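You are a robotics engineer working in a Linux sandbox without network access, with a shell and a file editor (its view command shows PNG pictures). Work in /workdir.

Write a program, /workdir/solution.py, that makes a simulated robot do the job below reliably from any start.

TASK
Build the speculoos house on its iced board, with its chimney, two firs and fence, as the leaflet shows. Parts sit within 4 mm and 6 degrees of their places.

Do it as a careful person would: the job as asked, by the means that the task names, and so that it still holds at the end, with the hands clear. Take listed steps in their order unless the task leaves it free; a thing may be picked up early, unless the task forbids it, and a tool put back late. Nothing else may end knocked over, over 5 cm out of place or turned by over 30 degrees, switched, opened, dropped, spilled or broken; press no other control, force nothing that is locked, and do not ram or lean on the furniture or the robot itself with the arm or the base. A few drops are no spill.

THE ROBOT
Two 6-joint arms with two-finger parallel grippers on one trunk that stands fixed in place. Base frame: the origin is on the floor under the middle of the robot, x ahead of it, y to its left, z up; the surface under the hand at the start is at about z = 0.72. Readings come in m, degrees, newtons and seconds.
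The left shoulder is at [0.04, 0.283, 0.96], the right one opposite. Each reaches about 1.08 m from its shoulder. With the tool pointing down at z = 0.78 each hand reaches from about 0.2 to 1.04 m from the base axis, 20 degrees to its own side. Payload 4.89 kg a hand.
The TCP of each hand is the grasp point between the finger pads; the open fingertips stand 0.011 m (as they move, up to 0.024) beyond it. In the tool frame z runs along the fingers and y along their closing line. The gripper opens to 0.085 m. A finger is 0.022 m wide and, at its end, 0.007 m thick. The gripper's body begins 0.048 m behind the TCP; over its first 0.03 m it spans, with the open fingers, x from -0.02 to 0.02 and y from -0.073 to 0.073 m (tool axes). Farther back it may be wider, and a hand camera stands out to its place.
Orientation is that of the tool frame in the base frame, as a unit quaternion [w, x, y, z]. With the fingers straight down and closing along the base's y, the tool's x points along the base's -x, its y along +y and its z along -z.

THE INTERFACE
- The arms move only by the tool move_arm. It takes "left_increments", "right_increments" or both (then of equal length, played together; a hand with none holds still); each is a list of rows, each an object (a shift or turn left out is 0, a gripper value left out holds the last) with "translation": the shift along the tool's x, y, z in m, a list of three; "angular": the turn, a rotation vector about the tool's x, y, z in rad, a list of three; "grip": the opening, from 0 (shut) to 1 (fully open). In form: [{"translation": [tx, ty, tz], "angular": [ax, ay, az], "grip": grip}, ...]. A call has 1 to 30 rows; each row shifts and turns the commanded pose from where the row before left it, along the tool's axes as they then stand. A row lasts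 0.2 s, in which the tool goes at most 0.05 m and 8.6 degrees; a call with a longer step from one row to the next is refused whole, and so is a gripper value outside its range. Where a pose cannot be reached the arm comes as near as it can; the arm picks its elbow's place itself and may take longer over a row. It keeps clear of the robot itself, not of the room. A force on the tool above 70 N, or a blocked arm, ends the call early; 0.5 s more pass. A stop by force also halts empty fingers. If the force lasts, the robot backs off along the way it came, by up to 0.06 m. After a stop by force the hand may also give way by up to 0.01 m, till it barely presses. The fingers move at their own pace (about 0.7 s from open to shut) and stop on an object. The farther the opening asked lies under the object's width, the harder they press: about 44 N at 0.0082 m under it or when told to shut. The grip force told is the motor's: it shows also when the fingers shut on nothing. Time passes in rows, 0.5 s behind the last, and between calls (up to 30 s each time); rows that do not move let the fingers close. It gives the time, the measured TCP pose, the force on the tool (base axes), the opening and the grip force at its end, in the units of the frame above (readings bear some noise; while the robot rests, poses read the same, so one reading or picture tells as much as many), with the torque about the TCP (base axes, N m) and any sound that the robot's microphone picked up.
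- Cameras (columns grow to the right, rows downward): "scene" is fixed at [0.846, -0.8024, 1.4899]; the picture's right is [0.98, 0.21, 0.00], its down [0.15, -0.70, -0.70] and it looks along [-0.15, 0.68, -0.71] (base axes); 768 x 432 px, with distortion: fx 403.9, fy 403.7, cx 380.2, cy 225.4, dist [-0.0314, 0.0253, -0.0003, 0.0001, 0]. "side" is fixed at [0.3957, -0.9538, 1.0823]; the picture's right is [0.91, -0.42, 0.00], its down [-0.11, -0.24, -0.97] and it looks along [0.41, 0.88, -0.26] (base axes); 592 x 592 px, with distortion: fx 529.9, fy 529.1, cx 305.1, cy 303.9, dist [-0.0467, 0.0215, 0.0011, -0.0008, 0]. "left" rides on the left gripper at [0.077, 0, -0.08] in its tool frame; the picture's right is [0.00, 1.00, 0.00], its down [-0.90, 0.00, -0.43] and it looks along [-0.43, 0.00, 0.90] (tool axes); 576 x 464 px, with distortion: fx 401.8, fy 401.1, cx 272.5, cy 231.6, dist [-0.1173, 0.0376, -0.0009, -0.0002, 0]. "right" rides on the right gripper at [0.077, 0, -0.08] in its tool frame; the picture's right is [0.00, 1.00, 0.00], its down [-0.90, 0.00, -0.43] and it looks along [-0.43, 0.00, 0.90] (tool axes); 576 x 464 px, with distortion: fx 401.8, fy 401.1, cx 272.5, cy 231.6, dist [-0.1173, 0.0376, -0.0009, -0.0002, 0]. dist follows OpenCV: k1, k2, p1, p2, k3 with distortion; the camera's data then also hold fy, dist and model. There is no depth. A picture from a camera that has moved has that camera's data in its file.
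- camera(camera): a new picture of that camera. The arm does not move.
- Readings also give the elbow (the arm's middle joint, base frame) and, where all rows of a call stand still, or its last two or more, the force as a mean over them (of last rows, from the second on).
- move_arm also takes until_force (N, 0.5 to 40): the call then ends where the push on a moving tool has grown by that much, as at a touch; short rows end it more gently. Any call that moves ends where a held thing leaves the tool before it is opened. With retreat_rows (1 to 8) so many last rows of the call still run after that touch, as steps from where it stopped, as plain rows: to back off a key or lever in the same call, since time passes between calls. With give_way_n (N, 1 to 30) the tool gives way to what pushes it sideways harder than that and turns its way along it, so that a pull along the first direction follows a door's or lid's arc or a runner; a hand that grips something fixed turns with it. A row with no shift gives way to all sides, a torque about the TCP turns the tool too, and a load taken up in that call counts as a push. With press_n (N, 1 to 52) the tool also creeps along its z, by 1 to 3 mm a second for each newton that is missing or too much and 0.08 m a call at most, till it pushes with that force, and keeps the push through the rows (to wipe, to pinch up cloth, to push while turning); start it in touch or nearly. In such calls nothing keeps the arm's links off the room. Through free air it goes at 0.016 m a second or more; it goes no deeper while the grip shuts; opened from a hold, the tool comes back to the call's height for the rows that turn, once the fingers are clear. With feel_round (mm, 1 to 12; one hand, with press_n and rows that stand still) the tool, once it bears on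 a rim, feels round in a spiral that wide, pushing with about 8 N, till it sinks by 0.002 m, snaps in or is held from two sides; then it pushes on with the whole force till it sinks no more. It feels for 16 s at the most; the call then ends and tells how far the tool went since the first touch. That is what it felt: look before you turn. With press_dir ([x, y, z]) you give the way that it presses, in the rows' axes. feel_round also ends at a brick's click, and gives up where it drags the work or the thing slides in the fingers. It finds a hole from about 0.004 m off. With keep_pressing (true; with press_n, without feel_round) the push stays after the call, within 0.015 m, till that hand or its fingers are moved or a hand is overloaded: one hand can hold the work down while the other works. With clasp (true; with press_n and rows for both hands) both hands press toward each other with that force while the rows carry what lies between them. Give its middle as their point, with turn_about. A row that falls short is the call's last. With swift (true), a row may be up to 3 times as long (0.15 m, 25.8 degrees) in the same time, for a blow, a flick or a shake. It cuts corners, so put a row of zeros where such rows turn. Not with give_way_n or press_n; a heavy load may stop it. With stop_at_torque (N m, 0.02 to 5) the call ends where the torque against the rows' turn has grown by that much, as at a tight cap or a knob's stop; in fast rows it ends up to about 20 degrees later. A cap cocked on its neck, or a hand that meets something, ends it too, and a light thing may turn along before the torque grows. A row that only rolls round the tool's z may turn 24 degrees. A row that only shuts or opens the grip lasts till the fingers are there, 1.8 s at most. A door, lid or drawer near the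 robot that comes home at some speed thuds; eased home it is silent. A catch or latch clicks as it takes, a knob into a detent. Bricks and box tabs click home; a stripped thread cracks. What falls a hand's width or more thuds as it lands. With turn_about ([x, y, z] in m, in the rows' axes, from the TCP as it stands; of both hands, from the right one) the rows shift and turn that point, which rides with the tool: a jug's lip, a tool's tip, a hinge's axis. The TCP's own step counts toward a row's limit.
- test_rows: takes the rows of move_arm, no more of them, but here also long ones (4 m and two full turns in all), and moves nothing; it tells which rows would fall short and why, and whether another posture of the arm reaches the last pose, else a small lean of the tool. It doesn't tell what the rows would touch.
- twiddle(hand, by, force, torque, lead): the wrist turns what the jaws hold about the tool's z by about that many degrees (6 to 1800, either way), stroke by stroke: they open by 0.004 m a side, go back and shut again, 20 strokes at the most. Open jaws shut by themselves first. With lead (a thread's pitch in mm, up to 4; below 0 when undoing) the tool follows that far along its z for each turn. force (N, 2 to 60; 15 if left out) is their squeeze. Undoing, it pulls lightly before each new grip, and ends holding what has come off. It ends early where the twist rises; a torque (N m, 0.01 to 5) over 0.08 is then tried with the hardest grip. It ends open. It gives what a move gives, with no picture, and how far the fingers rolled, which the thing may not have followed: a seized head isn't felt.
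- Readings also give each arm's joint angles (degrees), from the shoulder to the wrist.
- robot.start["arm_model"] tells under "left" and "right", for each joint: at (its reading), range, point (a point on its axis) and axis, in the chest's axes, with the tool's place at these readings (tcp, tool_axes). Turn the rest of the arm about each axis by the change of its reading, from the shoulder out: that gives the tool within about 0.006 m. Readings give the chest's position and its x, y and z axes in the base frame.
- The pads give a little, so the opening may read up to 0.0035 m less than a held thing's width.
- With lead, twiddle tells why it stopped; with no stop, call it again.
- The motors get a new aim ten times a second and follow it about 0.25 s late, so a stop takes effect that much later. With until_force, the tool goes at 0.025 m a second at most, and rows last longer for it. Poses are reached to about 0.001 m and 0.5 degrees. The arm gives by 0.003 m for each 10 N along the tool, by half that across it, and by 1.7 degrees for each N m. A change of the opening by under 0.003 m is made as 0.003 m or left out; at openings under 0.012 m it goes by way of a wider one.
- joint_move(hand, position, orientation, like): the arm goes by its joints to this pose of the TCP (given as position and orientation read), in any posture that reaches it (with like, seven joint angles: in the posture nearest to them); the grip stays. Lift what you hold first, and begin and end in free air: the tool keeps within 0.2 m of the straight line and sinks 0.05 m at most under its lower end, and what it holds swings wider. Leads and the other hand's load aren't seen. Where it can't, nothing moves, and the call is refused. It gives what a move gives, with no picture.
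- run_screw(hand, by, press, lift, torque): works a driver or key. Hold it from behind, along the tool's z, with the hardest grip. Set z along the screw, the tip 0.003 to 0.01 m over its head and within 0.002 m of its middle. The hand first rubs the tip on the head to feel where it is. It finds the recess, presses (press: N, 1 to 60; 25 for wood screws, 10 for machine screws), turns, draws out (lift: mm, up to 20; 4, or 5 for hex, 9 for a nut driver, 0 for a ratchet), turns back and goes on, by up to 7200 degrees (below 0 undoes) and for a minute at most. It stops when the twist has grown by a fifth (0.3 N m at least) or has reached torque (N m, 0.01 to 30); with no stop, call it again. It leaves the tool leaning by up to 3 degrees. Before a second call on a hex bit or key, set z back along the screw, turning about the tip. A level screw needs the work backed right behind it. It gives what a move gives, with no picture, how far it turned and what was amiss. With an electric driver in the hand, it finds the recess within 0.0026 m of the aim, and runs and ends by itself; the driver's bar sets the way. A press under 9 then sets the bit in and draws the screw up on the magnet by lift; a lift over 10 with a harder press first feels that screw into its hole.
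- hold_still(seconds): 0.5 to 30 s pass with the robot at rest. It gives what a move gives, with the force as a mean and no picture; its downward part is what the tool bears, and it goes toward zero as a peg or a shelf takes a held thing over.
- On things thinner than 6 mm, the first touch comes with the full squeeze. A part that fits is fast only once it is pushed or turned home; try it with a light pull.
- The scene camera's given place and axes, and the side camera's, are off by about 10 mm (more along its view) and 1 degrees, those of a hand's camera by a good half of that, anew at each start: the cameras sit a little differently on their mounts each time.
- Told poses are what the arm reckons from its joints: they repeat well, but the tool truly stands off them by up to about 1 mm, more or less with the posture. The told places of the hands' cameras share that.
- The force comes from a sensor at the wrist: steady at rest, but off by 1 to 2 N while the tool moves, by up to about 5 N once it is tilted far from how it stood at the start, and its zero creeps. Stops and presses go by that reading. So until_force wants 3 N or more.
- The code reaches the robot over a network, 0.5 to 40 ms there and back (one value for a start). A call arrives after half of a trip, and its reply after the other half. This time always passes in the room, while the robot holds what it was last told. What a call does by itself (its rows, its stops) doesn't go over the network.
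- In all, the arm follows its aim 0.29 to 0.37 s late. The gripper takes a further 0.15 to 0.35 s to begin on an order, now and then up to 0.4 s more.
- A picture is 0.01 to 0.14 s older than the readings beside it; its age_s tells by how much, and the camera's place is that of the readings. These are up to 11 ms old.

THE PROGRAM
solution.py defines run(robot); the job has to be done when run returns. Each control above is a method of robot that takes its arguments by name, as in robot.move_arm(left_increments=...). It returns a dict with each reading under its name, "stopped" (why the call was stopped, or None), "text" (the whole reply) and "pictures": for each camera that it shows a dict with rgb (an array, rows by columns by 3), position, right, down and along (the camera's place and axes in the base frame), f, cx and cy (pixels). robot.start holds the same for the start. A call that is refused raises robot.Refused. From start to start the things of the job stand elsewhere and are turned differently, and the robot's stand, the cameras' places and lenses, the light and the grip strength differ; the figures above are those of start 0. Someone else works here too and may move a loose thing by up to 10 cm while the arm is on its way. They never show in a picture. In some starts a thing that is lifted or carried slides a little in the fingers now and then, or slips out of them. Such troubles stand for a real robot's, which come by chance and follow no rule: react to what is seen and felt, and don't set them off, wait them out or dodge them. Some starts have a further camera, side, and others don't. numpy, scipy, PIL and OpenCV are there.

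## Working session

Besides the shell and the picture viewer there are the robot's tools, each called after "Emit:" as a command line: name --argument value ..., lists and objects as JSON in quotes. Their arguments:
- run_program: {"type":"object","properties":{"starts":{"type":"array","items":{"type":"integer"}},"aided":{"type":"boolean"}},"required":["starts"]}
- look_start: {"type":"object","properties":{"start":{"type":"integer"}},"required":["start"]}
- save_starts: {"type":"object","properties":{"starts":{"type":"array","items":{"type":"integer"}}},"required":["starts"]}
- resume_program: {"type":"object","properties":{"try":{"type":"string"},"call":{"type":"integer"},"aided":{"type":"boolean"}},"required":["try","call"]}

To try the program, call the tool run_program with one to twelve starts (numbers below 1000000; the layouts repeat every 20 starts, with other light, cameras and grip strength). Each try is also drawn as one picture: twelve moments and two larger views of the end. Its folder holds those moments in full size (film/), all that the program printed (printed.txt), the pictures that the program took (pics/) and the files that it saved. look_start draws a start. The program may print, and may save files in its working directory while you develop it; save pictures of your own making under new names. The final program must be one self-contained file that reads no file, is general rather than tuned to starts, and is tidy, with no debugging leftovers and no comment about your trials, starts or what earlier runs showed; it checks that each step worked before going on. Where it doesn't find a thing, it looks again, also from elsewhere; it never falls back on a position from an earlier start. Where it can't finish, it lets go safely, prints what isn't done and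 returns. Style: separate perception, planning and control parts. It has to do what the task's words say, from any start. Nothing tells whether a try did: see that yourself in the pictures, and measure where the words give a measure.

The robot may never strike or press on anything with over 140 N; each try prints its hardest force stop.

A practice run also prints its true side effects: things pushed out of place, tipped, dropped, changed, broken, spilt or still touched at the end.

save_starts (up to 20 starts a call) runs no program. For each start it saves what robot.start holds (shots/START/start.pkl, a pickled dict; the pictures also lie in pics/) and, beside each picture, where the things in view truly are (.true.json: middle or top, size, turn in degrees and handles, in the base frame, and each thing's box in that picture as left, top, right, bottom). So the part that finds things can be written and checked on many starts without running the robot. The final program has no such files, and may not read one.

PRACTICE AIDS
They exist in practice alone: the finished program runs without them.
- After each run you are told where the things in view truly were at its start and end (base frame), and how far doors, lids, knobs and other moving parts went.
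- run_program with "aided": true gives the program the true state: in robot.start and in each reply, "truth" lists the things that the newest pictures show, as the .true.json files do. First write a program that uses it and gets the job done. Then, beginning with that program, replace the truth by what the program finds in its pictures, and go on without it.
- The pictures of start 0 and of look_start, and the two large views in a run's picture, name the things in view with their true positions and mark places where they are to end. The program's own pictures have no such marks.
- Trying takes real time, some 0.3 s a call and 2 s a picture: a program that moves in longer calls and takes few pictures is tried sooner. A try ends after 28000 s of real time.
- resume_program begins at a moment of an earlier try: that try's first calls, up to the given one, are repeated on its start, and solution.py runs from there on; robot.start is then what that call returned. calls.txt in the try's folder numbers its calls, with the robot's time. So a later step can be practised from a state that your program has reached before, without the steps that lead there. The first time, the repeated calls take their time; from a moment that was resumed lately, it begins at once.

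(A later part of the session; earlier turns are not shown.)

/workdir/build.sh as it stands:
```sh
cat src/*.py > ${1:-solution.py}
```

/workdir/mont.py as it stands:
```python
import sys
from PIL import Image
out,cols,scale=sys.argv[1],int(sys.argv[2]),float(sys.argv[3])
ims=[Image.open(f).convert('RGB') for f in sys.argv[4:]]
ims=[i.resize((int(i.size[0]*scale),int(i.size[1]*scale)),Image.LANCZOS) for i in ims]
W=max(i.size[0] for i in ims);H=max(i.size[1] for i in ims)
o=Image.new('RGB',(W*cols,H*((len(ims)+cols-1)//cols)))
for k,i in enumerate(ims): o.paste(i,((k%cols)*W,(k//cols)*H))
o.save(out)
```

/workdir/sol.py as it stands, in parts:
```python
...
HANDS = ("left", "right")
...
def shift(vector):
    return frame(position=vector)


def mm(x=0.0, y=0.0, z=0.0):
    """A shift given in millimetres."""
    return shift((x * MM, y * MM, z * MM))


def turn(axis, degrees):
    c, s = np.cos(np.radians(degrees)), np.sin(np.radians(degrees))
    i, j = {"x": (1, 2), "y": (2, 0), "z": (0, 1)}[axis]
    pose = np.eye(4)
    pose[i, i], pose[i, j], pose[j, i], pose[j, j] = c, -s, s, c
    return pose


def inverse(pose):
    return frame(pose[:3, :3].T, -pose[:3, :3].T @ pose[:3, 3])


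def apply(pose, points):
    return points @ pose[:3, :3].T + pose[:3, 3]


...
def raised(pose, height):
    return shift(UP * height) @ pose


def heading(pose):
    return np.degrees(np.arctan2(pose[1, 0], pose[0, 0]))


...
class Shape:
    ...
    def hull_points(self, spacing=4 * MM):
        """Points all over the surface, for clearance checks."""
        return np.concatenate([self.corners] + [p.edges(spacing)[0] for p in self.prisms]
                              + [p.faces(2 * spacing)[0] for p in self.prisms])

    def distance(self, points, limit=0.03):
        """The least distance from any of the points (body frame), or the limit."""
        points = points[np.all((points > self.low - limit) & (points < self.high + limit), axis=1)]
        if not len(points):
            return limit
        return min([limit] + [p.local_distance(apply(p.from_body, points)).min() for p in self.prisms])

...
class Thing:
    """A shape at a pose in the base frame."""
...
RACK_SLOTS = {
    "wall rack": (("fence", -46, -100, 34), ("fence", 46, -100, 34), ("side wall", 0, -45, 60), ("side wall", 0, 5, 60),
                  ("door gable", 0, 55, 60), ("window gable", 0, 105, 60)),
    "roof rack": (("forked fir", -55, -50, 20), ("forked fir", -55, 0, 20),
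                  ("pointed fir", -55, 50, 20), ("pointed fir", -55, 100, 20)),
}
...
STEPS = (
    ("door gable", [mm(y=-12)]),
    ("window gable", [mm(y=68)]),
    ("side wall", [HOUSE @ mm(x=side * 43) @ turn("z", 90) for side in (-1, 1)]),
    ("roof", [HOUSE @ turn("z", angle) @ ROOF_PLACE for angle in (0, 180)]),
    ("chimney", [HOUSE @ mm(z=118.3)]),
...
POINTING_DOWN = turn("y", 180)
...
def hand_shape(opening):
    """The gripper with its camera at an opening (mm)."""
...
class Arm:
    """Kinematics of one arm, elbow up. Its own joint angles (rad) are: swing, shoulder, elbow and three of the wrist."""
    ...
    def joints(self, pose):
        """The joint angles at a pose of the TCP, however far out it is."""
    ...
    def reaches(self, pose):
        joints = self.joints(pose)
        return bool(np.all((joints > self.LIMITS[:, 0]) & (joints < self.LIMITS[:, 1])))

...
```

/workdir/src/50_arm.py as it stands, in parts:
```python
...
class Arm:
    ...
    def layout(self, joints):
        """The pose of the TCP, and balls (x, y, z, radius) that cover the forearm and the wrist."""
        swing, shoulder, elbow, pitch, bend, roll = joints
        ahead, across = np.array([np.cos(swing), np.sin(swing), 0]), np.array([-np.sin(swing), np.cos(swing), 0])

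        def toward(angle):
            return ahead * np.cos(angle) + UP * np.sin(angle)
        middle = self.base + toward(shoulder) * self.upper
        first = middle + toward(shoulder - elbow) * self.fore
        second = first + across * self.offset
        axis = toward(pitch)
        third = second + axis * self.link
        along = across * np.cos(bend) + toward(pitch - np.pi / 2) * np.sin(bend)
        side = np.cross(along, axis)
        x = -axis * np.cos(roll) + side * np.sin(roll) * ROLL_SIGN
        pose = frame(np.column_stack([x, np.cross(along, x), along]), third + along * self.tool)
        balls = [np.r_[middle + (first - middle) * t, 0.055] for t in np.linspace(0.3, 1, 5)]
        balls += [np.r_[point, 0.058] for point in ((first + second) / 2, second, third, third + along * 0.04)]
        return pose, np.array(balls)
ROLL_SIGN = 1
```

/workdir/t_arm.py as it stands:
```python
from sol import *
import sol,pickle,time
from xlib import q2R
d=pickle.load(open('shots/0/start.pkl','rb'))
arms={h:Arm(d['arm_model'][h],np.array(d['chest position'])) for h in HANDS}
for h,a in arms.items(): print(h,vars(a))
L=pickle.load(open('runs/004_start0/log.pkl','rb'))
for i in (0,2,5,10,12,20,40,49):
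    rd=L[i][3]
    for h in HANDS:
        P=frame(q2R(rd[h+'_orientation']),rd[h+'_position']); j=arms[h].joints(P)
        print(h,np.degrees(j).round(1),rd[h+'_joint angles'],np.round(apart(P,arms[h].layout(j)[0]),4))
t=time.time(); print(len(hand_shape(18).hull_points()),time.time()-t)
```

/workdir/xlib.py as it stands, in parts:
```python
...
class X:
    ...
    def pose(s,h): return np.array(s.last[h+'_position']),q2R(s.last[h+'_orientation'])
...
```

```bash
cd /workdir; ls v | head -100; ls runs/003_start0/pics | grep png | tr '\n' ' '; ls runs/005_start0; python3 -c "
import pickle
d=pickle.load(open('shots/0/start.pkl','rb'))
for k,v in d.items():
    if k=='pictures':
        for c,p in v.items(): print(c,{a:(b if a!='rgb' else b.shape) for a,b in p.items()})
    elif k in('arm_model',): pass
    else: print(k,str(v)[:300])
"; cat shots/0/pics/000_scene.true.json | head -c 2500
```

```text
a.png
b.png
l1.png
l2.png
l3.png
l4.png
l5.png
scenes0.png
scenes12.png
scenes18.png
scenes6.png
000_left.png 000_right.png 000_scene.png 000_side.png 004_left.png 008_left.png 011_left.png 015_left.png 018_left.png 022_left.png 026_left.png 029_left.png 032_left.png 036_left.png 039_left.png 043_left.png 046_left.png 050_left.png 053_left.png 057_left.png 060_left.png 065_left.png 068_left.png 072_left.png 075_left.png 079_left.png 083_left.png 086_left.png 090_left.png 095_right.png 098_right.png 102_right.png 106_right.png 109_right.png 112_right.png 116_right.png 119_right.png 123_right.png 126_right.png 130_right.png 133_right.png calls.txt
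film
film.png
pics
printed.txt
solution.py
stopped None
text time_s: 0.0
left_position: [0.6227, 0.2025, 0.9589]
left_orientation: [0.0, 0.0, 1.0, 0.0]
left_contact_force: [0.0, 0.0, 0.0]
left_moment: [0.0, 0.0, 0.0]
left_gripper_width: 0.0853
left_gripper_force: 0.0
left_joint angles: [8.3, 18.1, 0.0, 96.5, 114.6, 90.0, 8.3]
left_elbow: [0.189, 0.3941, 1.364
time_s 0.0
left_position [0.6227, 0.2025, 0.9589]
left_orientation [0.0, 0.0, 1.0, 0.0]
left_contact_force [0.0, 0.0, 0.0]
left_moment [0.0, 0.0, 0.0]
left_gripper_width 0.0853
left_gripper_force 0.0
left_joint angles [8.3, 18.1, 0.0, 96.5, 114.6, 90.0, 8.3]
left_elbow [0.189, 0.3941, 1.364]
right_position [0.5532, -0.3262, 1.0385]
right_orientation [0.0, 0.0, 1.0, 0.0]
right_contact_force [0.0, 0.0, 0.0]
right_moment [0.0, 0.0, 0.0]
right_gripper_width 0.0853
right_gripper_force 0.1
right_joint angles [-4.7, 0.8, 0.0, 104.7, 105.5, 90.0, -4.7]
right_elbow [0.067, -0.4138, 1.3851]
chest position [-0.0001, 0.0, 0.9601]
chest axes [[1.0, 0.0, 0.0], [0.0, 1.0, 0.0], [0.0, 0.0, 1.0]]
scene {'position': array([ 0.846 , -0.8024,  1.4899]), 'right': array([0.9781, 0.208 , 0.    ]), 'down': array([ 0.1486, -0.6987, -0.6998]), 'along': array([-0.1456,  0.6845, -0.7143]), 'f': 403.9, 'cx': 380.2, 'cy': 225.4, 'fy': 403.7, 'dist': array([-0.0314,  0.0253, -0.0003,  0.0001,  0.    ]), 'model': 'radial', 'age_s': 0.097, 'rgb': (432, 768, 3)}
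right {'position': array([ 0.4761, -0.3255,  1.1184]), 'right': array([1.e-03, 1.e+00, 2.e-04]), 'down': array([ 0.9024, -0.001 ,  0.431 ]), 'along': array([ 4.310e-01, -2.000e-04, -9.024e-01]), 'f': 401.8, 'cx': 272.5, 'cy': 231.6, 'fy': 401.1, 'dist': array([-0.1173,  0.0376, -0.0009, -0.0002,  0.    ]), 'model': 'radial', 'age_s': 0.096, 'rgb': (464, 576, 3)}
left {'position': array([0.5452, 0.2014, 1.0386]), 'right': array([ 7.e-04,  1.e+00, -5.e-04]), 'down': array([ 9.026e-01, -5.000e-04,  4.305e-01]), 'along': array([ 4.305e-01, -8.000e-04, -9.026e-01]), 'f': 401.8, 'cx': 272.5, 'cy': 231.6, 'fy': 401.1, 'dist': array([-0.1173,  0.0376, -0.0009, -0.0002,  0.    ]), 'model': 'radial', 'age_s': 0.085, 'rgb': (464, 576, 3)}
side {'position': array([ 0.3957, -0.9538,  1.0823]), 'right': array([ 0.9077, -0.4196,  0.    ]), 'down': array([-0.1089, -0.2357, -0.9657]), 'along': array([ 0.4052,  0.8766, -0.2596]), 'f': 529.9, 'cx': 305.1, 'cy': 303.9, 'fy': 529.1, 'dist': array([-0.0467,  0.0215,  0.0011, -0.0008,  0.    ]), 'model': 'radial', 'age_s': 0.098, 'rgb': (592, 592, 3)}
{"time_s": 0.0, "things": [{"name": "iced cake board", "centre": [0.696, -0.039, 0.731], "size": [0.32, 0.21, 0.023], "yaw": 90.0, "tilt": 0, "foot_top_z": [0.72, 0.743], "box": [329, 183, 430, 279]}, {"name": "door gable", "centre": [0.83, 0.261, 0.791], "size": [0.153, 0.007, 0.124], "yaw": -88.0, "tilt": 0, "foot_top_z": [0.729, 0.853], "box": [442, 134, 451, 179]}, {"name": "window gable", "centre": [0.88, 0.263, 0.791], "size": [0.153, 0.007, 0.124], "yaw": -88.0, "tilt": 0, "foot_top_z": [0.729, 0.853], "box": [458, 136, 468, 181]}, {"name": "biscuit side wall", "centre": [0.78, 0.259, 0.767], "size": [0.112, 0.007, 0.077], "yaw": -88.0, "tilt": 0, "foot_top_z": [0.729, 0.806], "box": [426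, 136, 434, 177]}, {"name": "biscuit fence", "centre": [0.673, 0.301, 0.749], "size": [0.072, 0.007, 0.04], "yaw": -88.0, "tilt": 0, "foot_top_z": [0.729, 0.769], "box": [396, 140, 401, 161]}, {"name": "biscuit roof half", "centre": [0.707, -0.395, 0.741], "size": [0.087, 0.116, 0.025], "yaw": -90.0, "tilt": 0, "foot_top_z": [0.729, 0.754], "box": [320, 317, 384, 366]}, {"name": "forked fir half", "centre": [0.772, -0.29, 0.766], "size": [0.064, 0.007, 0.074], "yaw": -90.0, "tilt": 0, "foot_top_z": [0.729, 0.803], "box": [389, 284, 397, 314]}, {"name": "pointed fir half", "centre": [0.872, -0.29, 0.773], "size": [0.064, 0.007, 0.088], "yaw": -90.0, "tilt": 0, "foot_top_z": [0.729, 0.817], "box": [435, 291, 443, 324]}, {"name": "biscuit side wall", "centre": [0.73, 0.257, 0.767], "size": [0.112, 0.007, 0.077], "yaw": -88.0, "tilt": 0, "foot_top_z": [0.729, 0.806], "box": [410, 135, 418, 175]}, {"name": "biscuit fence", "centre": [0.677, 0.209, 0.749], "size": [0.072, 0.007, 0.04], "yaw": -88.0, "tilt": 0, "foot_top_z": [0.729, 0.769], "box": [391, 156, 398, 177]}, {"name": "biscuit roof half", "centre": [0.894, -0.41, 0.741], "size": [0.087, 0.116, 0.025], "yaw": -34.0, "tilt": 0, "foot_top_z": [0.729, 0.754], "box": [405, 334, 477, 402]}, {"name": "forked fir half", "centre": [0.722, -0.29, 0.766], "size": [0.064, 0.007, 0.074], "yaw": -90.0, "tilt": 0, "foot_top_z": [0.729, 0.803], "box": [367, 280, 376, 310]}, {"name": "pointed fir half", "centre": [0.822, -0.29, 0.773], "size": [0.064, 0.007, 0.088], "yaw": -90.0, "tilt": 0, "foot_top_z": [0.729, 0.817], "box": [412, 287, 420, 319]}, {"name": "biscuit chimney", "centre": [0.609, -0.392, 0.742], "size": [0.036, 0.022, 0.044], "yaw": -52.0, "tilt": 0, "foot_top_z": [0.72, 0.764], "box": [300, 314, 317, 342]}, {"nam
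```

View /workdir/start0/pics/000_scene.png

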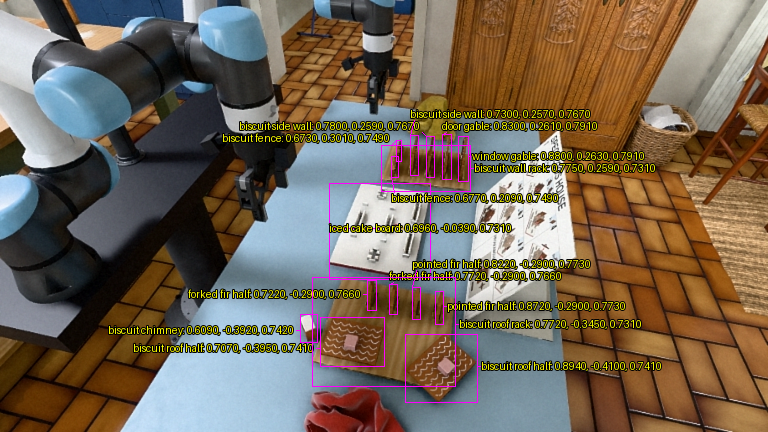

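```bash
cd /workdir; P=runs/003_start0/pics; python3 mont.py v/a.png 3 0.9 $P/004_left.png $P/011_left.png $P/029_left.png $P/065_left.png $P/075_left.png $P/086_left.png $P/095_right.png $P/106_right.png $P/130_right.png
```

```text
(no output)
```

View /workdir/v/a.png

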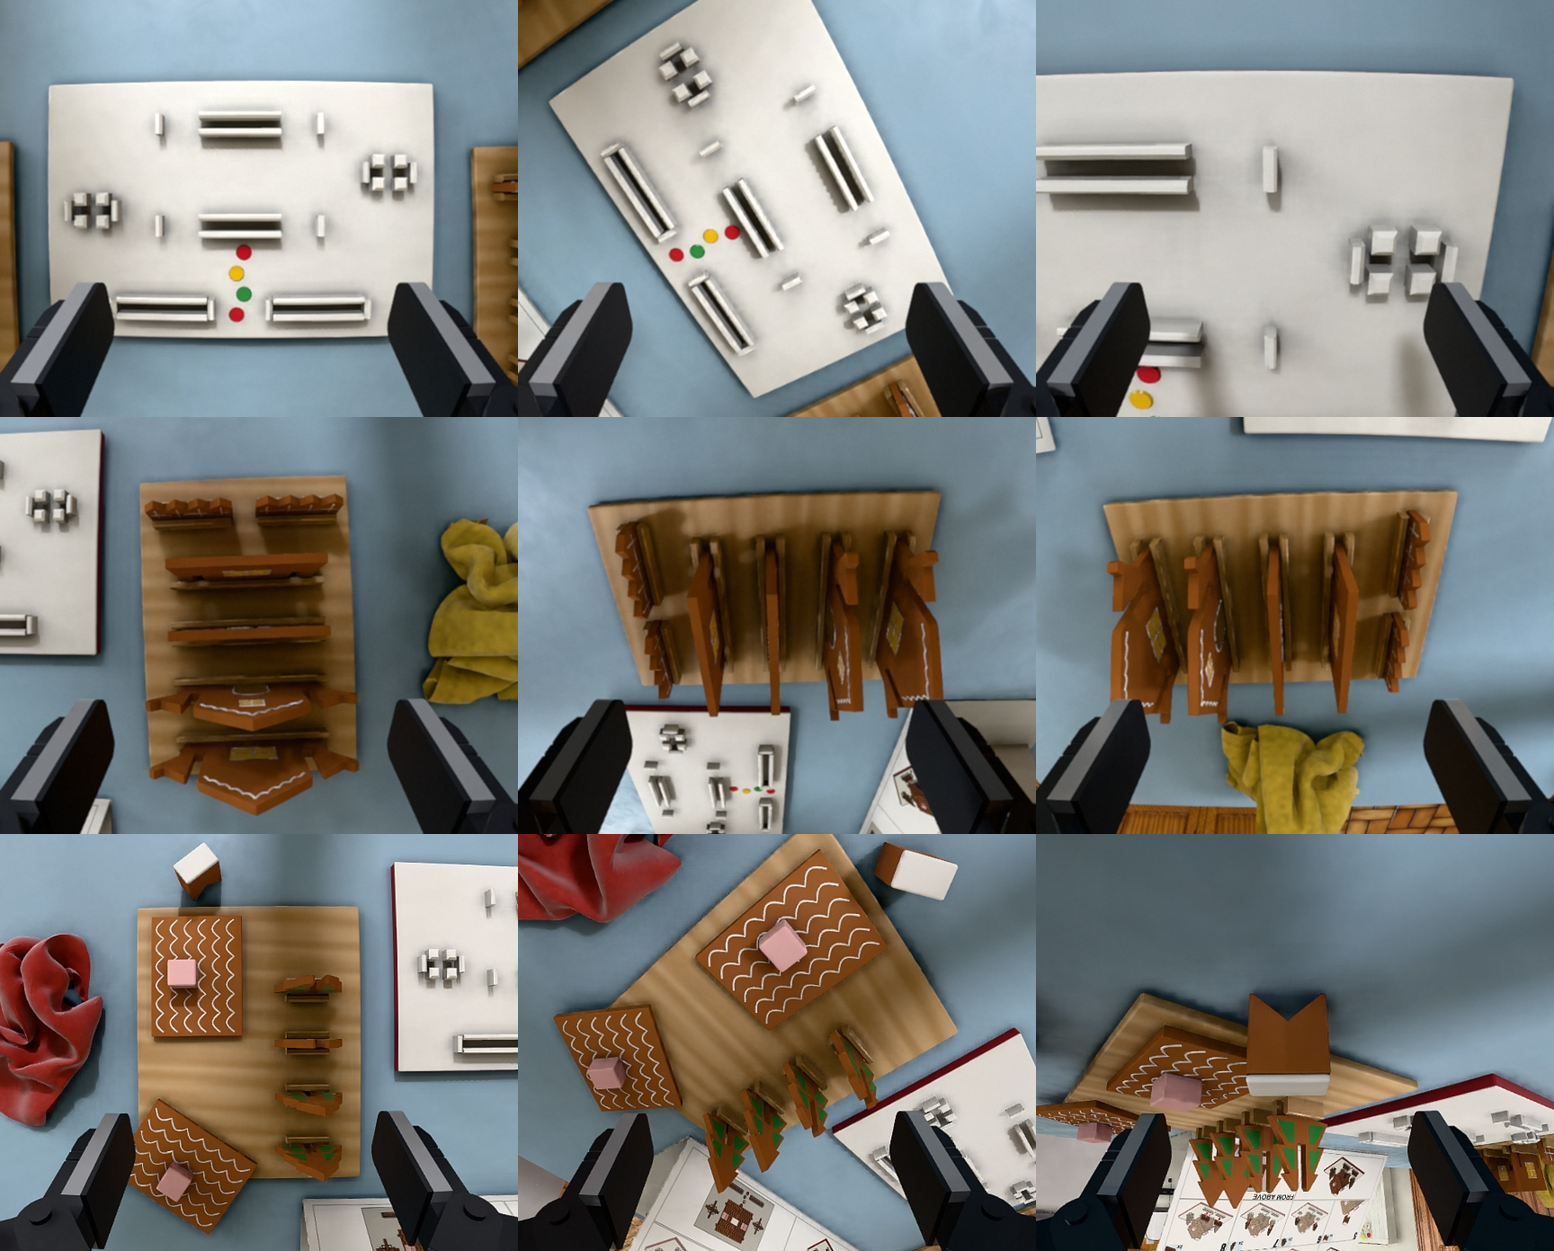

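```bash
cd /workdir; python3 - <<'E'
import re
s=open('src/50_arm.py').read()
s=s.replace("x = -axis * np.cos(roll) + side * np.sin(roll) * ROLL_SIGN","x = -axis * np.cos(roll) - side * np.sin(roll)").replace("ROLL_SIGN = 1\n","")
open('src/50_arm.py','w').write(s)
E
sh build.sh sol.py; python3 t_arm.py | head -8
python3 - <<'E'
import json,glob
for s in range(20):
    T={}
    for f in glob.glob(f'/workdir/shots/{s}/pics/*.true.json'):
        for t in json.load(open(f))['things']:
            T[(t['name'],tuple(t['centre']))]=t
    o=[]
    for (n,c),t in sorted(T.items()):
        if any(k in n for k in('board','rack','shirt','napkin','leaflet','roof half','chimney')): o.append(f"{n.split()[-1] if 'rack' not in n else n.split()[-2]+'R'}({c[0]:.2f},{c[1]:.2f},{t.get('yaw')},{t.get('tilt')})")
    print(s,len(T),' '.join(o))
print([t for t in T.values() if 'size' not in t])
E
```

```text
left {'base': array([0.0599, 0.42  , 0.9601]), 'upper': np.float64(0.42500843642128955), 'fore': np.float64(0.3920252234504679), 'offset': np.float64(-0.13405553999999997), 'link': np.float64(0.09995947), 'tool': np.float64(0.24198310000000012)}
right {'base': array([ 0.0599, -0.42  ,  0.9601]), 'upper': np.float64(0.4250423178867911), 'fore': np.float64(0.39192634477210675), 'offset': np.float64(0.13403824999999997), 'link': np.float64(0.10000588), 'tool': np.float64(0.24202663)}
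left [ 21.5  98.3 111.4   0.   90.   21.5] [-21.5, -8.3, 0.0, 111.4, 103.1, 90.0, -21.6] [0. 0.]
right [ 17.3  30.1  28.7 -24.1  82.8  15.7] [17.3, 59.8, 0.0, 28.7, 64.5, 82.7, 15.6] [0. 0.]
left [ 21.5  98.3 111.4   0.   90.   21.5] [-21.5, -8.3, 0.0, 111.4, 103.1, 90.0, -21.6] [0. 0.]
right [ 21.7  49.9  65.9  -7.7  96.3 -37.7] [21.7, 40.0, 0.0, 65.9, 98.3, 96.2, -37.7] [0. 0.]
left [ 21.5  98.3 111.4   0.   90.   21.5] [-21.6, -8.3, 0.0, 111.4, 103.0, 90.0, -21.6] [0. 0.]
right [ 11.5  56.7  85.4   1.9  80.2 -78.5] [11.5, 33.3, 0.0, 85.5, 120.7, 80.2, -78.3] [0. 0.]
0 16 chimney(0.61,-0.39,-52.0,0) half(0.71,-0.40,-90.0,0) half(0.89,-0.41,-34.0,0) roofR(0.77,-0.34,-90.0,0) wallR(0.78,0.26,-88.0,0) board(0.70,-0.04,90.0,0)
1 16 chimney(0.63,-0.17,93.0,0) half(0.65,-0.31,-90.0,0) half(0.78,-0.31,-90.0,0) roofR(0.72,-0.26,-90.0,0) wallR(0.73,0.36,-88.0,0) board(0.75,0.06,-93.0,0)
2 16 chimney(0.59,-0.25,177.0,0) half(0.58,-0.35,110.0,0) half(0.80,-0.36,60.0,0) roofR(0.67,-0.29,-90.0,0) wallR(0.67,0.31,-89.0,0) board(0.71,-0.01,-88.0,0)
3 16 chimney(0.53,-0.17,-20.0,15) half(0.52,-0.28,136.0,6) half(0.82,-0.31,-70.0,7) roofR(0.67,-0.24,-90.0,0) wallR(0.67,0.35,-90.0,0) board(0.61,0.06,146.0,0)
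4 16 chimney(0.48,-0.32,-47.0,0) half(0.62,-0.39,-86.0,0) half(0.75,-0.39,-86.0,0) roofR(0.68,-0.34,-86.0,0) wallR(0.68,0.27,-89.0,0) board(0.60,-0.03,86.0,0)
5 16 chimney(0.53,-0.36,-14.0,15) half(0.55,-0.48,-110.0,0) half(0.77,-0.49,5.0,0) roofR(0.67,-0.43,-91.0,0) wallR(0.67,0.17,-90.0,0) board(0.58,-0.20,0.0,0)
6 16 chimney(0.58,-0.29,-38.0,15) half(0.60,-0.43,162.0,0) half(0.76,-0.42,12.0,0) roofR(0.72,-0.36,-91.0,0) wallR(0.72,0.26,-86.0,0) board(0.72,-0.03,-85.0,0)
7 16 chimney(0.74,-0.19,26.0,0) half(0.76,-0.30,-93.0,0) half(0.89,-0.31,-93.0,0) wallR(0.82,0.35,-90.0,0) board(0.75,0.07,-83.0,0) t-shirt(0.81,0.60,None,None)
8 16 chimney(0.57,-0.31,145.0,0) half(0.60,-0.47,-82.0,0) half(0.79,-0.45,-15.0,0) roofR(0.67,-0.39,-88.0,0) board(0.68,-0.10,-90.0,0) napkin(0.65,-0.62,None,None)
9 16 chimney(0.67,-0.24,-90.0,0) half(0.63,-0.37,118.0,6) half(0.84,-0.34,-90.0,0) wallR(0.77,0.29,-94.0,0) board(0.79,-0.00,-88.0,0) t-shirt(0.76,0.56,None,None)
10 16 chimney(0.58,-0.17,-22.0,0) half(0.52,-0.32,-79.0,7) half(0.77,-0.30,-164.0,0) roofR(0.67,-0.24,-90.0,0) wallR(0.67,0.36,-91.0,0) board(0.63,0.06,89.0,0)
11 16 chimney(0.66,-0.31,-113.0,0) half(0.60,-0.45,121.0,5) half(0.75,-0.48,96.0,0) roofR(0.77,-0.40,-90.0,0) board(0.78,-0.09,-99.0,0) napkin(0.75,-0.62,None,None)
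12 16 chimney(0.63,-0.25,20.0,0) half(0.67,-0.42,110.0,0) half(0.86,-0.41,96.0,8) roofR(0.72,-0.34,-90.0,0) wallR(0.72,0.27,-86.0,0) board(0.76,-0.05,-92.0,0)
13 16 chimney(0.55,-0.21,70.0,0) half(0.51,-0.36,-29.0,5) half(0.74,-0.34,-86.0,0) roofR(0.67,-0.29,-86.0,0) board(0.68,0.01,-94.0,0) napkin(0.65,-0.52,None,None)
14 16 chimney(0.54,-0.37,-41.0,0) half(0.56,-0.51,-101.0,0) half(0.79,-0.52,110.0,0) roofR(0.67,-0.45,-90.0,0) wallR(0.68,0.11,-87.0,0) board(0.59,-0.13,2.0,0)
15 16 chimney(0.55,-0.30,-58.0,0) half(0.54,-0.43,81.0,0) half(0.74,-0.40,-90.0,0) roofR(0.67,-0.34,-90.0,0) wallR(0.67,0.20,-87.0,0) board(0.63,-0.07,165.0,0)
16 15 chimney(0.72,-0.17,-92.0,0) half(0.65,-0.29,-103.0,6) half(0.91,-0.30,-14.0,0) roofR(0.82,-0.23,-92.0,0) board(0.75,0.04,177.0,0)
17 16 chimney(0.73,-0.33,41.0,0) half(0.70,-0.46,105.0,0) half(0.96,-0.50,178.0,11) wallR(0.82,0.20,-90.0,0) board(0.85,-0.08,-87.0,0) t-shirt(0.81,0.46,None,None)
18 16 chimney(0.43,-0.29,-30.0,0) half(0.61,-0.34,-90.0,0) half(0.74,-0.34,-90.0,0) wallR(0.67,0.31,-88.0,0) board(0.70,0.01,-91.0,0) t-shirt(0.66,0.56,None,None)
19 16 chimney(0.56,-0.23,-93.0,0) half(0.59,-0.36,-107.0,0) half(0.80,-0.36,101.0,0) roofR(0.67,-0.29,-93.0,0) wallR(0.67,0.30,-90.0,0) board(0.71,0.03,-90.0,0)
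[]
```

```bash
cd /workdir; cat > truthworld.py <<'E'
import json,glob,pickle
import sol
from sol import *
NAMES={'iced cake board':'board','door gable':'door gable','window gable':'window gable','biscuit side wall':'side wall','biscuit fence':'fence','biscuit roof half':'roof','forked fir half':'forked fir','pointed fir half':'pointed fir','biscuit chimney':'chimney','biscuit wall rack':'wall rack','biscuit roof rack':'roof rack'}
def tpose(t):
    k=NAMES[t['name']]; c=t['centre']
    z={'board':.732,'wall rack':.729,'roof rack':.729}.get(k,t['foot_top_z'][0])
    return shift((c[0],c[1],z))@turn('z',t['yaw'])
def truth(s):
    T={}
    for f in glob.glob(f'/workdir/shots/{s%20}/pics/*.true.json'):
        for t in json.load(open(f))['things']: T[(t['name'],tuple(t['centre']))]=t
    W=[Thing(NAMES[t['name']],tpose(t)) for t in T.values() if t['name'] in NAMES]
    ks=[t.kind for t in W]
    for rack,k in(('wall rack','side wall'),('roof rack','forked fir')):
        if rack not in ks:
            p=min([t for t in W if t.kind==k],key=lambda t:t.pose[0,3]); sl=[x for x in RACK_SLOTS[rack] if x[0]==k][0]
            W.append(Thing(rack,p.pose@mm(-sl[1],-sl[2])))
    return W
d=pickle.load(open('/workdir/shots/0/start.pkl','rb'))
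def arms_of(s):
    d=pickle.load(open(f'/workdir/shots/{s%20}/start.pkl','rb'))
    return {h:Arm(d['arm_model'][h],np.array(d['chest position'])) for h in HANDS}
E
cat > feas.py <<'E'
from truthworld import *
import sys,time
SPOTS={'door gable':[(x,z) for x,z in((0,100),(15,92),(-15,92),(25,85),(-25,85))],'side wall':[(x,58) for x in(0,15,-15,30,-30,42,-42)],
'forked fir':[(0,56)],'pointed fir':[(0,66)],'fence':[(x,z) for x in(0,9,-9,18,-18,27,-27) for z in (28,)],'chimney':[(0,32)],'roof':[(12,22)]}
SPOTS['window gable']=SPOTS['door gable']
def grasps(k):
    for (x,z),lean,flip,cross in itertools.product(SPOTS[k],range(-50,51,10),(0,180),(0,90) if k in('roof','chimney') else (0,)):
        yield mm(x,0,z)@turn('z',cross)@turn('y',lean)@POINTING_DOWN@turn('z',flip)@mm(z=-12),abs(lean)+abs(x)*.3+cross/9,(x,lean,flip,cross)
def clear(W,shape,pose,skip=None):
    P=apply(pose,shape.hull_points())
    return min([(t.shape.distance(apply(inverse(t.pose),P),.01),t.kind) for t in W if t is not skip and np.linalg.norm(t.centre-pose[:3,3])<.4])
for s in map(int,sys.argv[1:]):
    W=truth(s); arms=arms_of(s); B=[t for t in W if t.kind=='board'][0].pose; done=[]; out=[]
    print('start',s,np.round(B[:2,3],2),round(heading(B)),[ (h,np.round(a.base,3).tolist()) for h,a in arms.items()][:1],len(W))
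    for kind,goals in STEPS:
        goals=list(goals)
        while goals:
            opts=[]
            for part in [t for t in W if t.kind==kind and t not in done]:
              for h in HANDS:
                a=arms[h]
                for G,c,tag in grasps(kind):
                    pk=part.pose@G
                    if not(a.reaches(pk) and a.reaches(raised(pk,.03))): continue
                    for gi,g in enumerate(goals):
                        for spin in((0,) if kind=='roof' else (0,180)):
                            Q=B@g@turn('z',spin); pl=Q@G
                            ins={'side wall':.09,'pointed fir':.08}.get(kind,.03)
                            if a.reaches(pl) and a.reaches(raised(pl,ins)):
                                e=min(a.joints(pk)[2],a.joints(raised(pl,ins))[2])
                                opts.append((c+max(0,30-np.degrees(e)),len(opts),part,h,G,gi,Q,tag,np.degrees(e)))
            opts.sort(key=lambda o:o[:2]); ok=None; why=set()
            for c,_,part,h,G,gi,Q,tag,e in opts[:400]:
                th={'roof':24,'chimney':36 if tag[3] else 22}.get(kind,7)
                c1=clear(W,hand_shape(th+(12 if th<10 else 18)),part.pose@G,part)
                if c1[0]<.002: why.add('pick '+c1[1]); continue
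                c0=part.shape.distance(apply(G,hand_shape(th+8).hull_points()))
                if c0<.0015: why.add('self'); continue
                c2=clear(W,hand_shape(th+8),Q@G,part)
                if c2[0]<.002: why.add('place '+c2[1]); continue
                ok=1;break
            if not ok:
                print('   FAIL',kind,len(opts),why); part=[t for t in W if t.kind==kind and t not in done]
                if not part: goals.pop(); continue
                part=part[0]; gi=0; Q=B@goals[0]
            else: out.append(f"{kind[:5]}:{h[0]}{tag[0]},{tag[1]}{'x' if tag[3] else ''} e{e:.0f}")
            part.pose=Q; done.append(part); goals.pop(gi)
    print('  ',' | '.join(out),flush=True)
E
(python3 feas.py 0 1 2 3 4 5 6 7 8 9 > f1.txt &  python3 feas.py 10 11 12 13 14 15 16 17 18 19 > f2.txt; wait); cat f1.txt f2.txt
```

```text
start 0 [ 0.7  -0.04] 90 [('left', [0.06, 0.42, 0.96])] 16
   FAIL pointed fir 120 {'place forked fir'}
   FAIL pointed fir 24 {'place forked fir'}
   FAIL fence 1456 {'pick wall rack'}
   FAIL fence 416 {'pick forked fir', 'pick pointed fir', 'pick wall rack'}
   door :l0,0 e62 | windo:l0,0 e52 | side :l0,0 e62 | side :l0,0 e75 | roof:r12,0 e38 | roof:r12,0 e52 | chimn:r0,0 e77 | forke:r0,0 e67 | forke:r0,0 e88
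start 1 [0.75 0.06] -93 [('left', [0.06, 0.42, 0.96])] 16
   FAIL roof 6 {'self', 'pick pointed fir'}
   FAIL pointed fir 128 {'place forked fir', 'pick forked fir'}
   FAIL pointed fir 26 {'place forked fir', 'pick pointed fir'}
   FAIL fence 1624 {'pick wall rack'}
   FAIL fence 456 {'pick wall rack'}
   door :l0,0 e70 | windo:l0,0 e50 | side :l0,0 e64 | side :l0,0 e54 | roof:r12,0 e77 | chimn:l0,0 e57 | forke:r0,0 e63 | forke:l0,0 e41
start 2 [ 0.71 -0.  ] -88 [('left', [0.06, 0.42, 0.96])] 16
   FAIL pointed fir 144 {'place forked fir', 'pick forked fir'}
   FAIL pointed fir 45 {'place forked fir', 'pick pointed fir'}
   FAIL fence 1912 {'pick wall rack'}
   FAIL fence 500 {'pick wall rack'}
   door :l0,0 e70 | windo:l0,0 e51 | side :l0,0 e66 | side :l0,0 e53 | roof:r12,0 e85 | roof:r12,-20 e32 | chimn:l0,0 e50 | forke:r0,0 e77 | forke:l0,0 e43
start 3 [0.61 0.06] 146 [('left', [0.06, 0.42, 0.96])] 16
   FAIL pointed fir 240 {'place forked fir'}
   FAIL pointed fir 60 {'place forked fir'}
   FAIL fence 1688 {'pick wall rack'}
   FAIL fence 470 {'pick wall rack'}
   door :l0,0 e92 | windo:l0,0 e81 | side :l0,0 e83 | side :l0,0 e99 | roof:l12,0 e58 | roof:r12,0 e60 | chimn:l0,0 e76 | forke:l0,0 e44 | forke:l0,0 e56
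start 4 [ 0.6  -0.03] 86 [('left', [0.06, 0.42, 0.96])] 16
   FAIL pointed fir 210 {'place forked fir'}
   FAIL pointed fir 52 {'place forked fir'}
   FAIL fence 1912 {'pick wall rack'}
   FAIL fence 524 {'pick forked fir', 'pick pointed fir', 'pick wall rack'}
   door :l0,0 e81 | windo:l0,0 e77 | side :l0,0 e81 | side :l0,0 e91 | roof:r12,0 e52 | roof:r12,0 e90 | chimn:l0,0 e49 | forke:r0,0 e80 | forke:r0,0 e105
start 5 [ 0.58 -0.2 ] 0 [('left', [0.06, 0.42, 0.96])] 16
   FAIL pointed fir 180 {'place forked fir'}
   FAIL pointed fir 46 {'place forked fir'}
   FAIL fence 1336 {'pick wall rack'}
   FAIL fence 316 {'pick wall rack'}
   door :l0,0 e57 | windo:l0,0 e72 | side :l0,0 e71 | side :l0,0 e56 | roof:r12,0 e57 | roof:r12,0 e83 | chimn:r0,0 e104 | forke:r0,0 e89 | forke:r0,0 e113
start 6 [ 0.72 -0.03] -85 [('left', [0.06, 0.42, 0.96])] 16
   FAIL pointed fir 102 {'place forked fir', 'pick forked fir'}
   FAIL pointed fir 34 {'place forked fir', 'pick forked fir'}
   FAIL fence 1896 {'pick wall rack'}
   FAIL fence 480 {'pick wall rack'}
   door :l0,0 e63 | windo:l0,0 e43 | side :l0,0 e60 | side :l0,0 e44 | roof:r12,0 e81 | roof:r12,-10 e25 | chimn:l0,0 e39 | forke:r0,0 e74 | forke:r0,0 e56
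start 7 [0.75 0.06] -83 [('left', [0.06, 0.42, 0.96])] 16
   FAIL roof 4 {'pick pointed fir'}
   FAIL pointed fir 53 {'place forked fir'}
   FAIL pointed fir 18 {'place forked fir'}
   FAIL fence 1390 {'pick wall rack'}
   FAIL fence 392 {'pick forked fir', 'pick pointed fir', 'pick door gable', 'pick wall rack'}
   door :l0,0 e57 | windo:l0,0 e39 | side :l0,0 e65 | side :l0,0 e51 | roof:r12,0 e65 | chimn:r0,0 e31 | forke:r0,0 e55 | forke:r0,-10 e35
start 8 [ 0.68 -0.1 ] -90 [('left', [0.06, 0.42, 0.96])] 16
   FAIL pointed fir 134 {'place forked fir', 'pick forked fir'}
   FAIL pointed fir 44 {'place forked fir', 'pick pointed fir'}
   FAIL fence 2104 {'pick wall rack'}
   FAIL fence 528 {'pick wall rack'}
   door :l0,0 e60 | windo:l0,0 e40 | side :l0,0 e58 | side :l0,0 e40 | roof:r12,0 e95 | roof:r12,0 e43 | chimn:l0,0 e32 | forke:r0,0 e90 | forke:r0,0 e73
start 9 [ 0.79 -0.  ] -88 [('left', [0.06, 0.42, 0.96])] 16
   FAIL roof 4 {'pick pointed fir'}
   FAIL pointed fir 84 {'place forked fir', 'pick forked fir'}
   FAIL pointed fir 28 {'place forked fir', 'pick pointed fir'}
   FAIL fence 1600 {'pick wall rack'}
   FAIL fence 408 {'pick wall rack'}
   door :l0,0 e51 | windo:l-25,0 e29 | side :l0,0 e45 | side :l15,0 e32 | roof:r12,0 e67 | chimn:r0,0x e33 | forke:r0,0 e57 | forke:r0,0 e24
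start 10 [0.63 0.06] 89 [('left', [0.06, 0.42, 0.96])] 16
   FAIL pointed fir 210 {'place forked fir'}
   FAIL pointed fir 64 {'place forked fir'}
   FAIL fence 1676 {'pick wall rack'}
   FAIL fence 430 {'pick pointed fir', 'pick wall rack'}
   door :l0,0 e87 | windo:l0,0 e83 | side :l0,0 e87 | side :l0,0 e96 | roof:l12,0 e35 | roof:r12,0 e87 | chimn:l0,0 e67 | forke:l0,0 e44 | forke:l0,0 e56
start 11 [ 0.78 -0.09] -99 [('left', [0.06, 0.42, 0.96])] 16
   FAIL pointed fir 116 {'place forked fir'}
   FAIL pointed fir 24 {'place forked fir', 'pick pointed fir'}
   FAIL fence 1816 {'pick wall rack'}
   FAIL fence 452 {'pick wall rack'}
   door :l0,0 e35 | windo:l0,-30 e24 | side :l15,0 e31 | side :r0,10 e33 | roof:r12,0 e82 | roof:r12,20x e30 | chimn:r0,0 e51 | forke:r0,0 e72 | forke:r0,0 e42
start 12 [ 0.76 -0.05] -92 [('left', [0.06, 0.42, 0.96])] 16
   FAIL roof 14 {'pick roof rack'}
   FAIL pointed fir 100 {'place forked fir', 'pick forked fir'}
   FAIL pointed fir 32 {'place forked fir', 'pick pointed fir'}
   FAIL fence 1824 {'pick wall rack'}
   FAIL fence 456 {'pick wall rack'}
   door :l0,0 e52 | windo:l25,0 e30 | side :l0,0 e46 | side :l0,0 e26 | roof:r12,0 e80 | chimn:l0,0 e34 | forke:r0,0 e71 | forke:r0,0 e46
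start 13 [0.68 0.01] -94 [('left', [0.06, 0.42, 0.96])] 16
   FAIL pointed fir 172 {'place forked fir', 'pick forked fir'}
   FAIL pointed fir 37 {'place forked fir', 'pick pointed fir'}
   FAIL fence 1892 {'pick wall rack'}
   FAIL fence 504 {'pick wall rack'}
   door :l0,0 e78 | windo:l0,0 e60 | side :l0,0 e73 | side :l0,0 e63 | roof:r12,0 e94 | roof:r12,-20 e31 | chimn:l0,0 e65 | forke:r0,0 e83 | forke:l0,0 e43
start 14 [ 0.59 -0.13] 2 [('left', [0.06, 0.42, 0.96])] 16
   FAIL pointed fir 176 {'place forked fir'}
   FAIL pointed fir 44 {'place forked fir'}
   FAIL fence 1520 {'pick roof', 'pick wall rack'}
   FAIL fence 350 {'pick chimney', 'pick roof', 'pick wall rack', 'pick window gable'}
   door :l0,0 e67 | windo:l0,0 e67 | side :l0,0 e79 | side :l0,0 e65 | roof:r12,0 e45 | roof:r12,0 e82 | chimn:r0,0 e97 | forke:r0,0 e81 | forke:r0,0 e113
start 15 [ 0.63 -0.07] 165 [('left', [0.06, 0.42, 0.96])] 16
   FAIL pointed fir 206 {'place forked fir'}
   FAIL pointed fir 50 {'place forked fir'}
   FAIL fence 1500 {'pick wall rack'}
   FAIL fence 434 {'pick roof', 'pick wall rack', 'pick side wall'}
   door :l0,0 e74 | windo:l0,0 e65 | side :l0,0 e59 | side :l0,0 e78 | roof:r12,0 e119 | roof:r12,0 e44 | chimn:l0,0 e43 | forke:r0,0 e102 | forke:r0,0 e73
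start 16 [0.75 0.04] 177 [('left', [0.06, 0.42, 0.96])] 16
   FAIL roof 5 {'self'}
   FAIL pointed fir 96 {'place forked fir'}
   FAIL pointed fir 16 {'place forked fir'}
   FAIL fence 658 {'pick wall rack'}
   FAIL fence 214 {'pick wall rack'}
   door :l0,0 e57 | windo:l0,0 e41 | side :l0,0 e47 | side :l0,0 e69 | roof:r12,0 e96 | chimn:l0,0x e37 | forke:r0,0 e65 | forke:r0,-10 e31
start 17 [ 0.85 -0.08] -87 [('left', [0.06, 0.42, 0.96])] 16
   FAIL roof 4 {'pick roof rack'}
   FAIL pointed fir 68 {'place forked fir', 'pick forked fir'}
   FAIL pointed fir 20 {'place forked fir', 'pick pointed fir'}
   FAIL fence 1420 {'pick wall rack'}
   FAIL fence 348 {'pick wall rack'}
   door :l15,10 e29 | windo:l-15,-40 e25 | side :l0,-10 e24 | side :r-15,20 e26 | roof:r12,0 e53 | chimn:r0,-10 e33 | forke:r0,0 e47 | forke:r0,0 e22
start 18 [0.7  0.01] -91 [('left', [0.06, 0.42, 0.96])] 16
   FAIL pointed fir 167 {'place forked fir', 'pick forked fir'}
   FAIL pointed fir 41 {'place forked fir', 'pick pointed fir'}
   FAIL fence 1932 {'pick wall rack'}
   FAIL fence 512 {'pick wall rack'}
   door :l0,0 e73 | windo:l0,0 e55 | side :l0,0 e69 | side :l0,0 e58 | roof:r12,0 e88 | roof:r12,-20 e24 | chimn:l0,0 e62 | forke:r0,0 e78 | forke:l0,0 e43
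start 19 [0.71 0.03] -90 [('left', [0.06, 0.42, 0.96])] 16
   FAIL pointed fir 165 {'place forked fir', 'pick forked fir'}
   FAIL pointed fir 40 {'place forked fir', 'pick pointed fir', 'pick forked fir'}
   FAIL fence 1932 {'pick wall rack'}
   FAIL fence 516 {'pick wall rack'}
   door :l0,0 e74 | windo:l0,0 e56 | side :l0,0 e70 | side :l0,0 e59 | roof:r12,0 e85 | roof:r12,20x e32 | chimn:l0,0x e59 | forke:l0,0 e32 | forke:l0,0 e47
```

```bash
cd /workdir
python3 mont.py v/a.png 5 0.55 $(for s in 0 1 2 3 4 5 6 7 8 9; do echo shots/$s/pics/000_left.png shots/$s/pics/000_right.png; done); python3 mont.py v/b.png 5 0.55 $(for s in 10 11 12 13 14 15 16 17 18 19; do echo shots/$s/pics/000_left.png shots/$s/pics/000_right.png; done)
```

```text
(no output)
```

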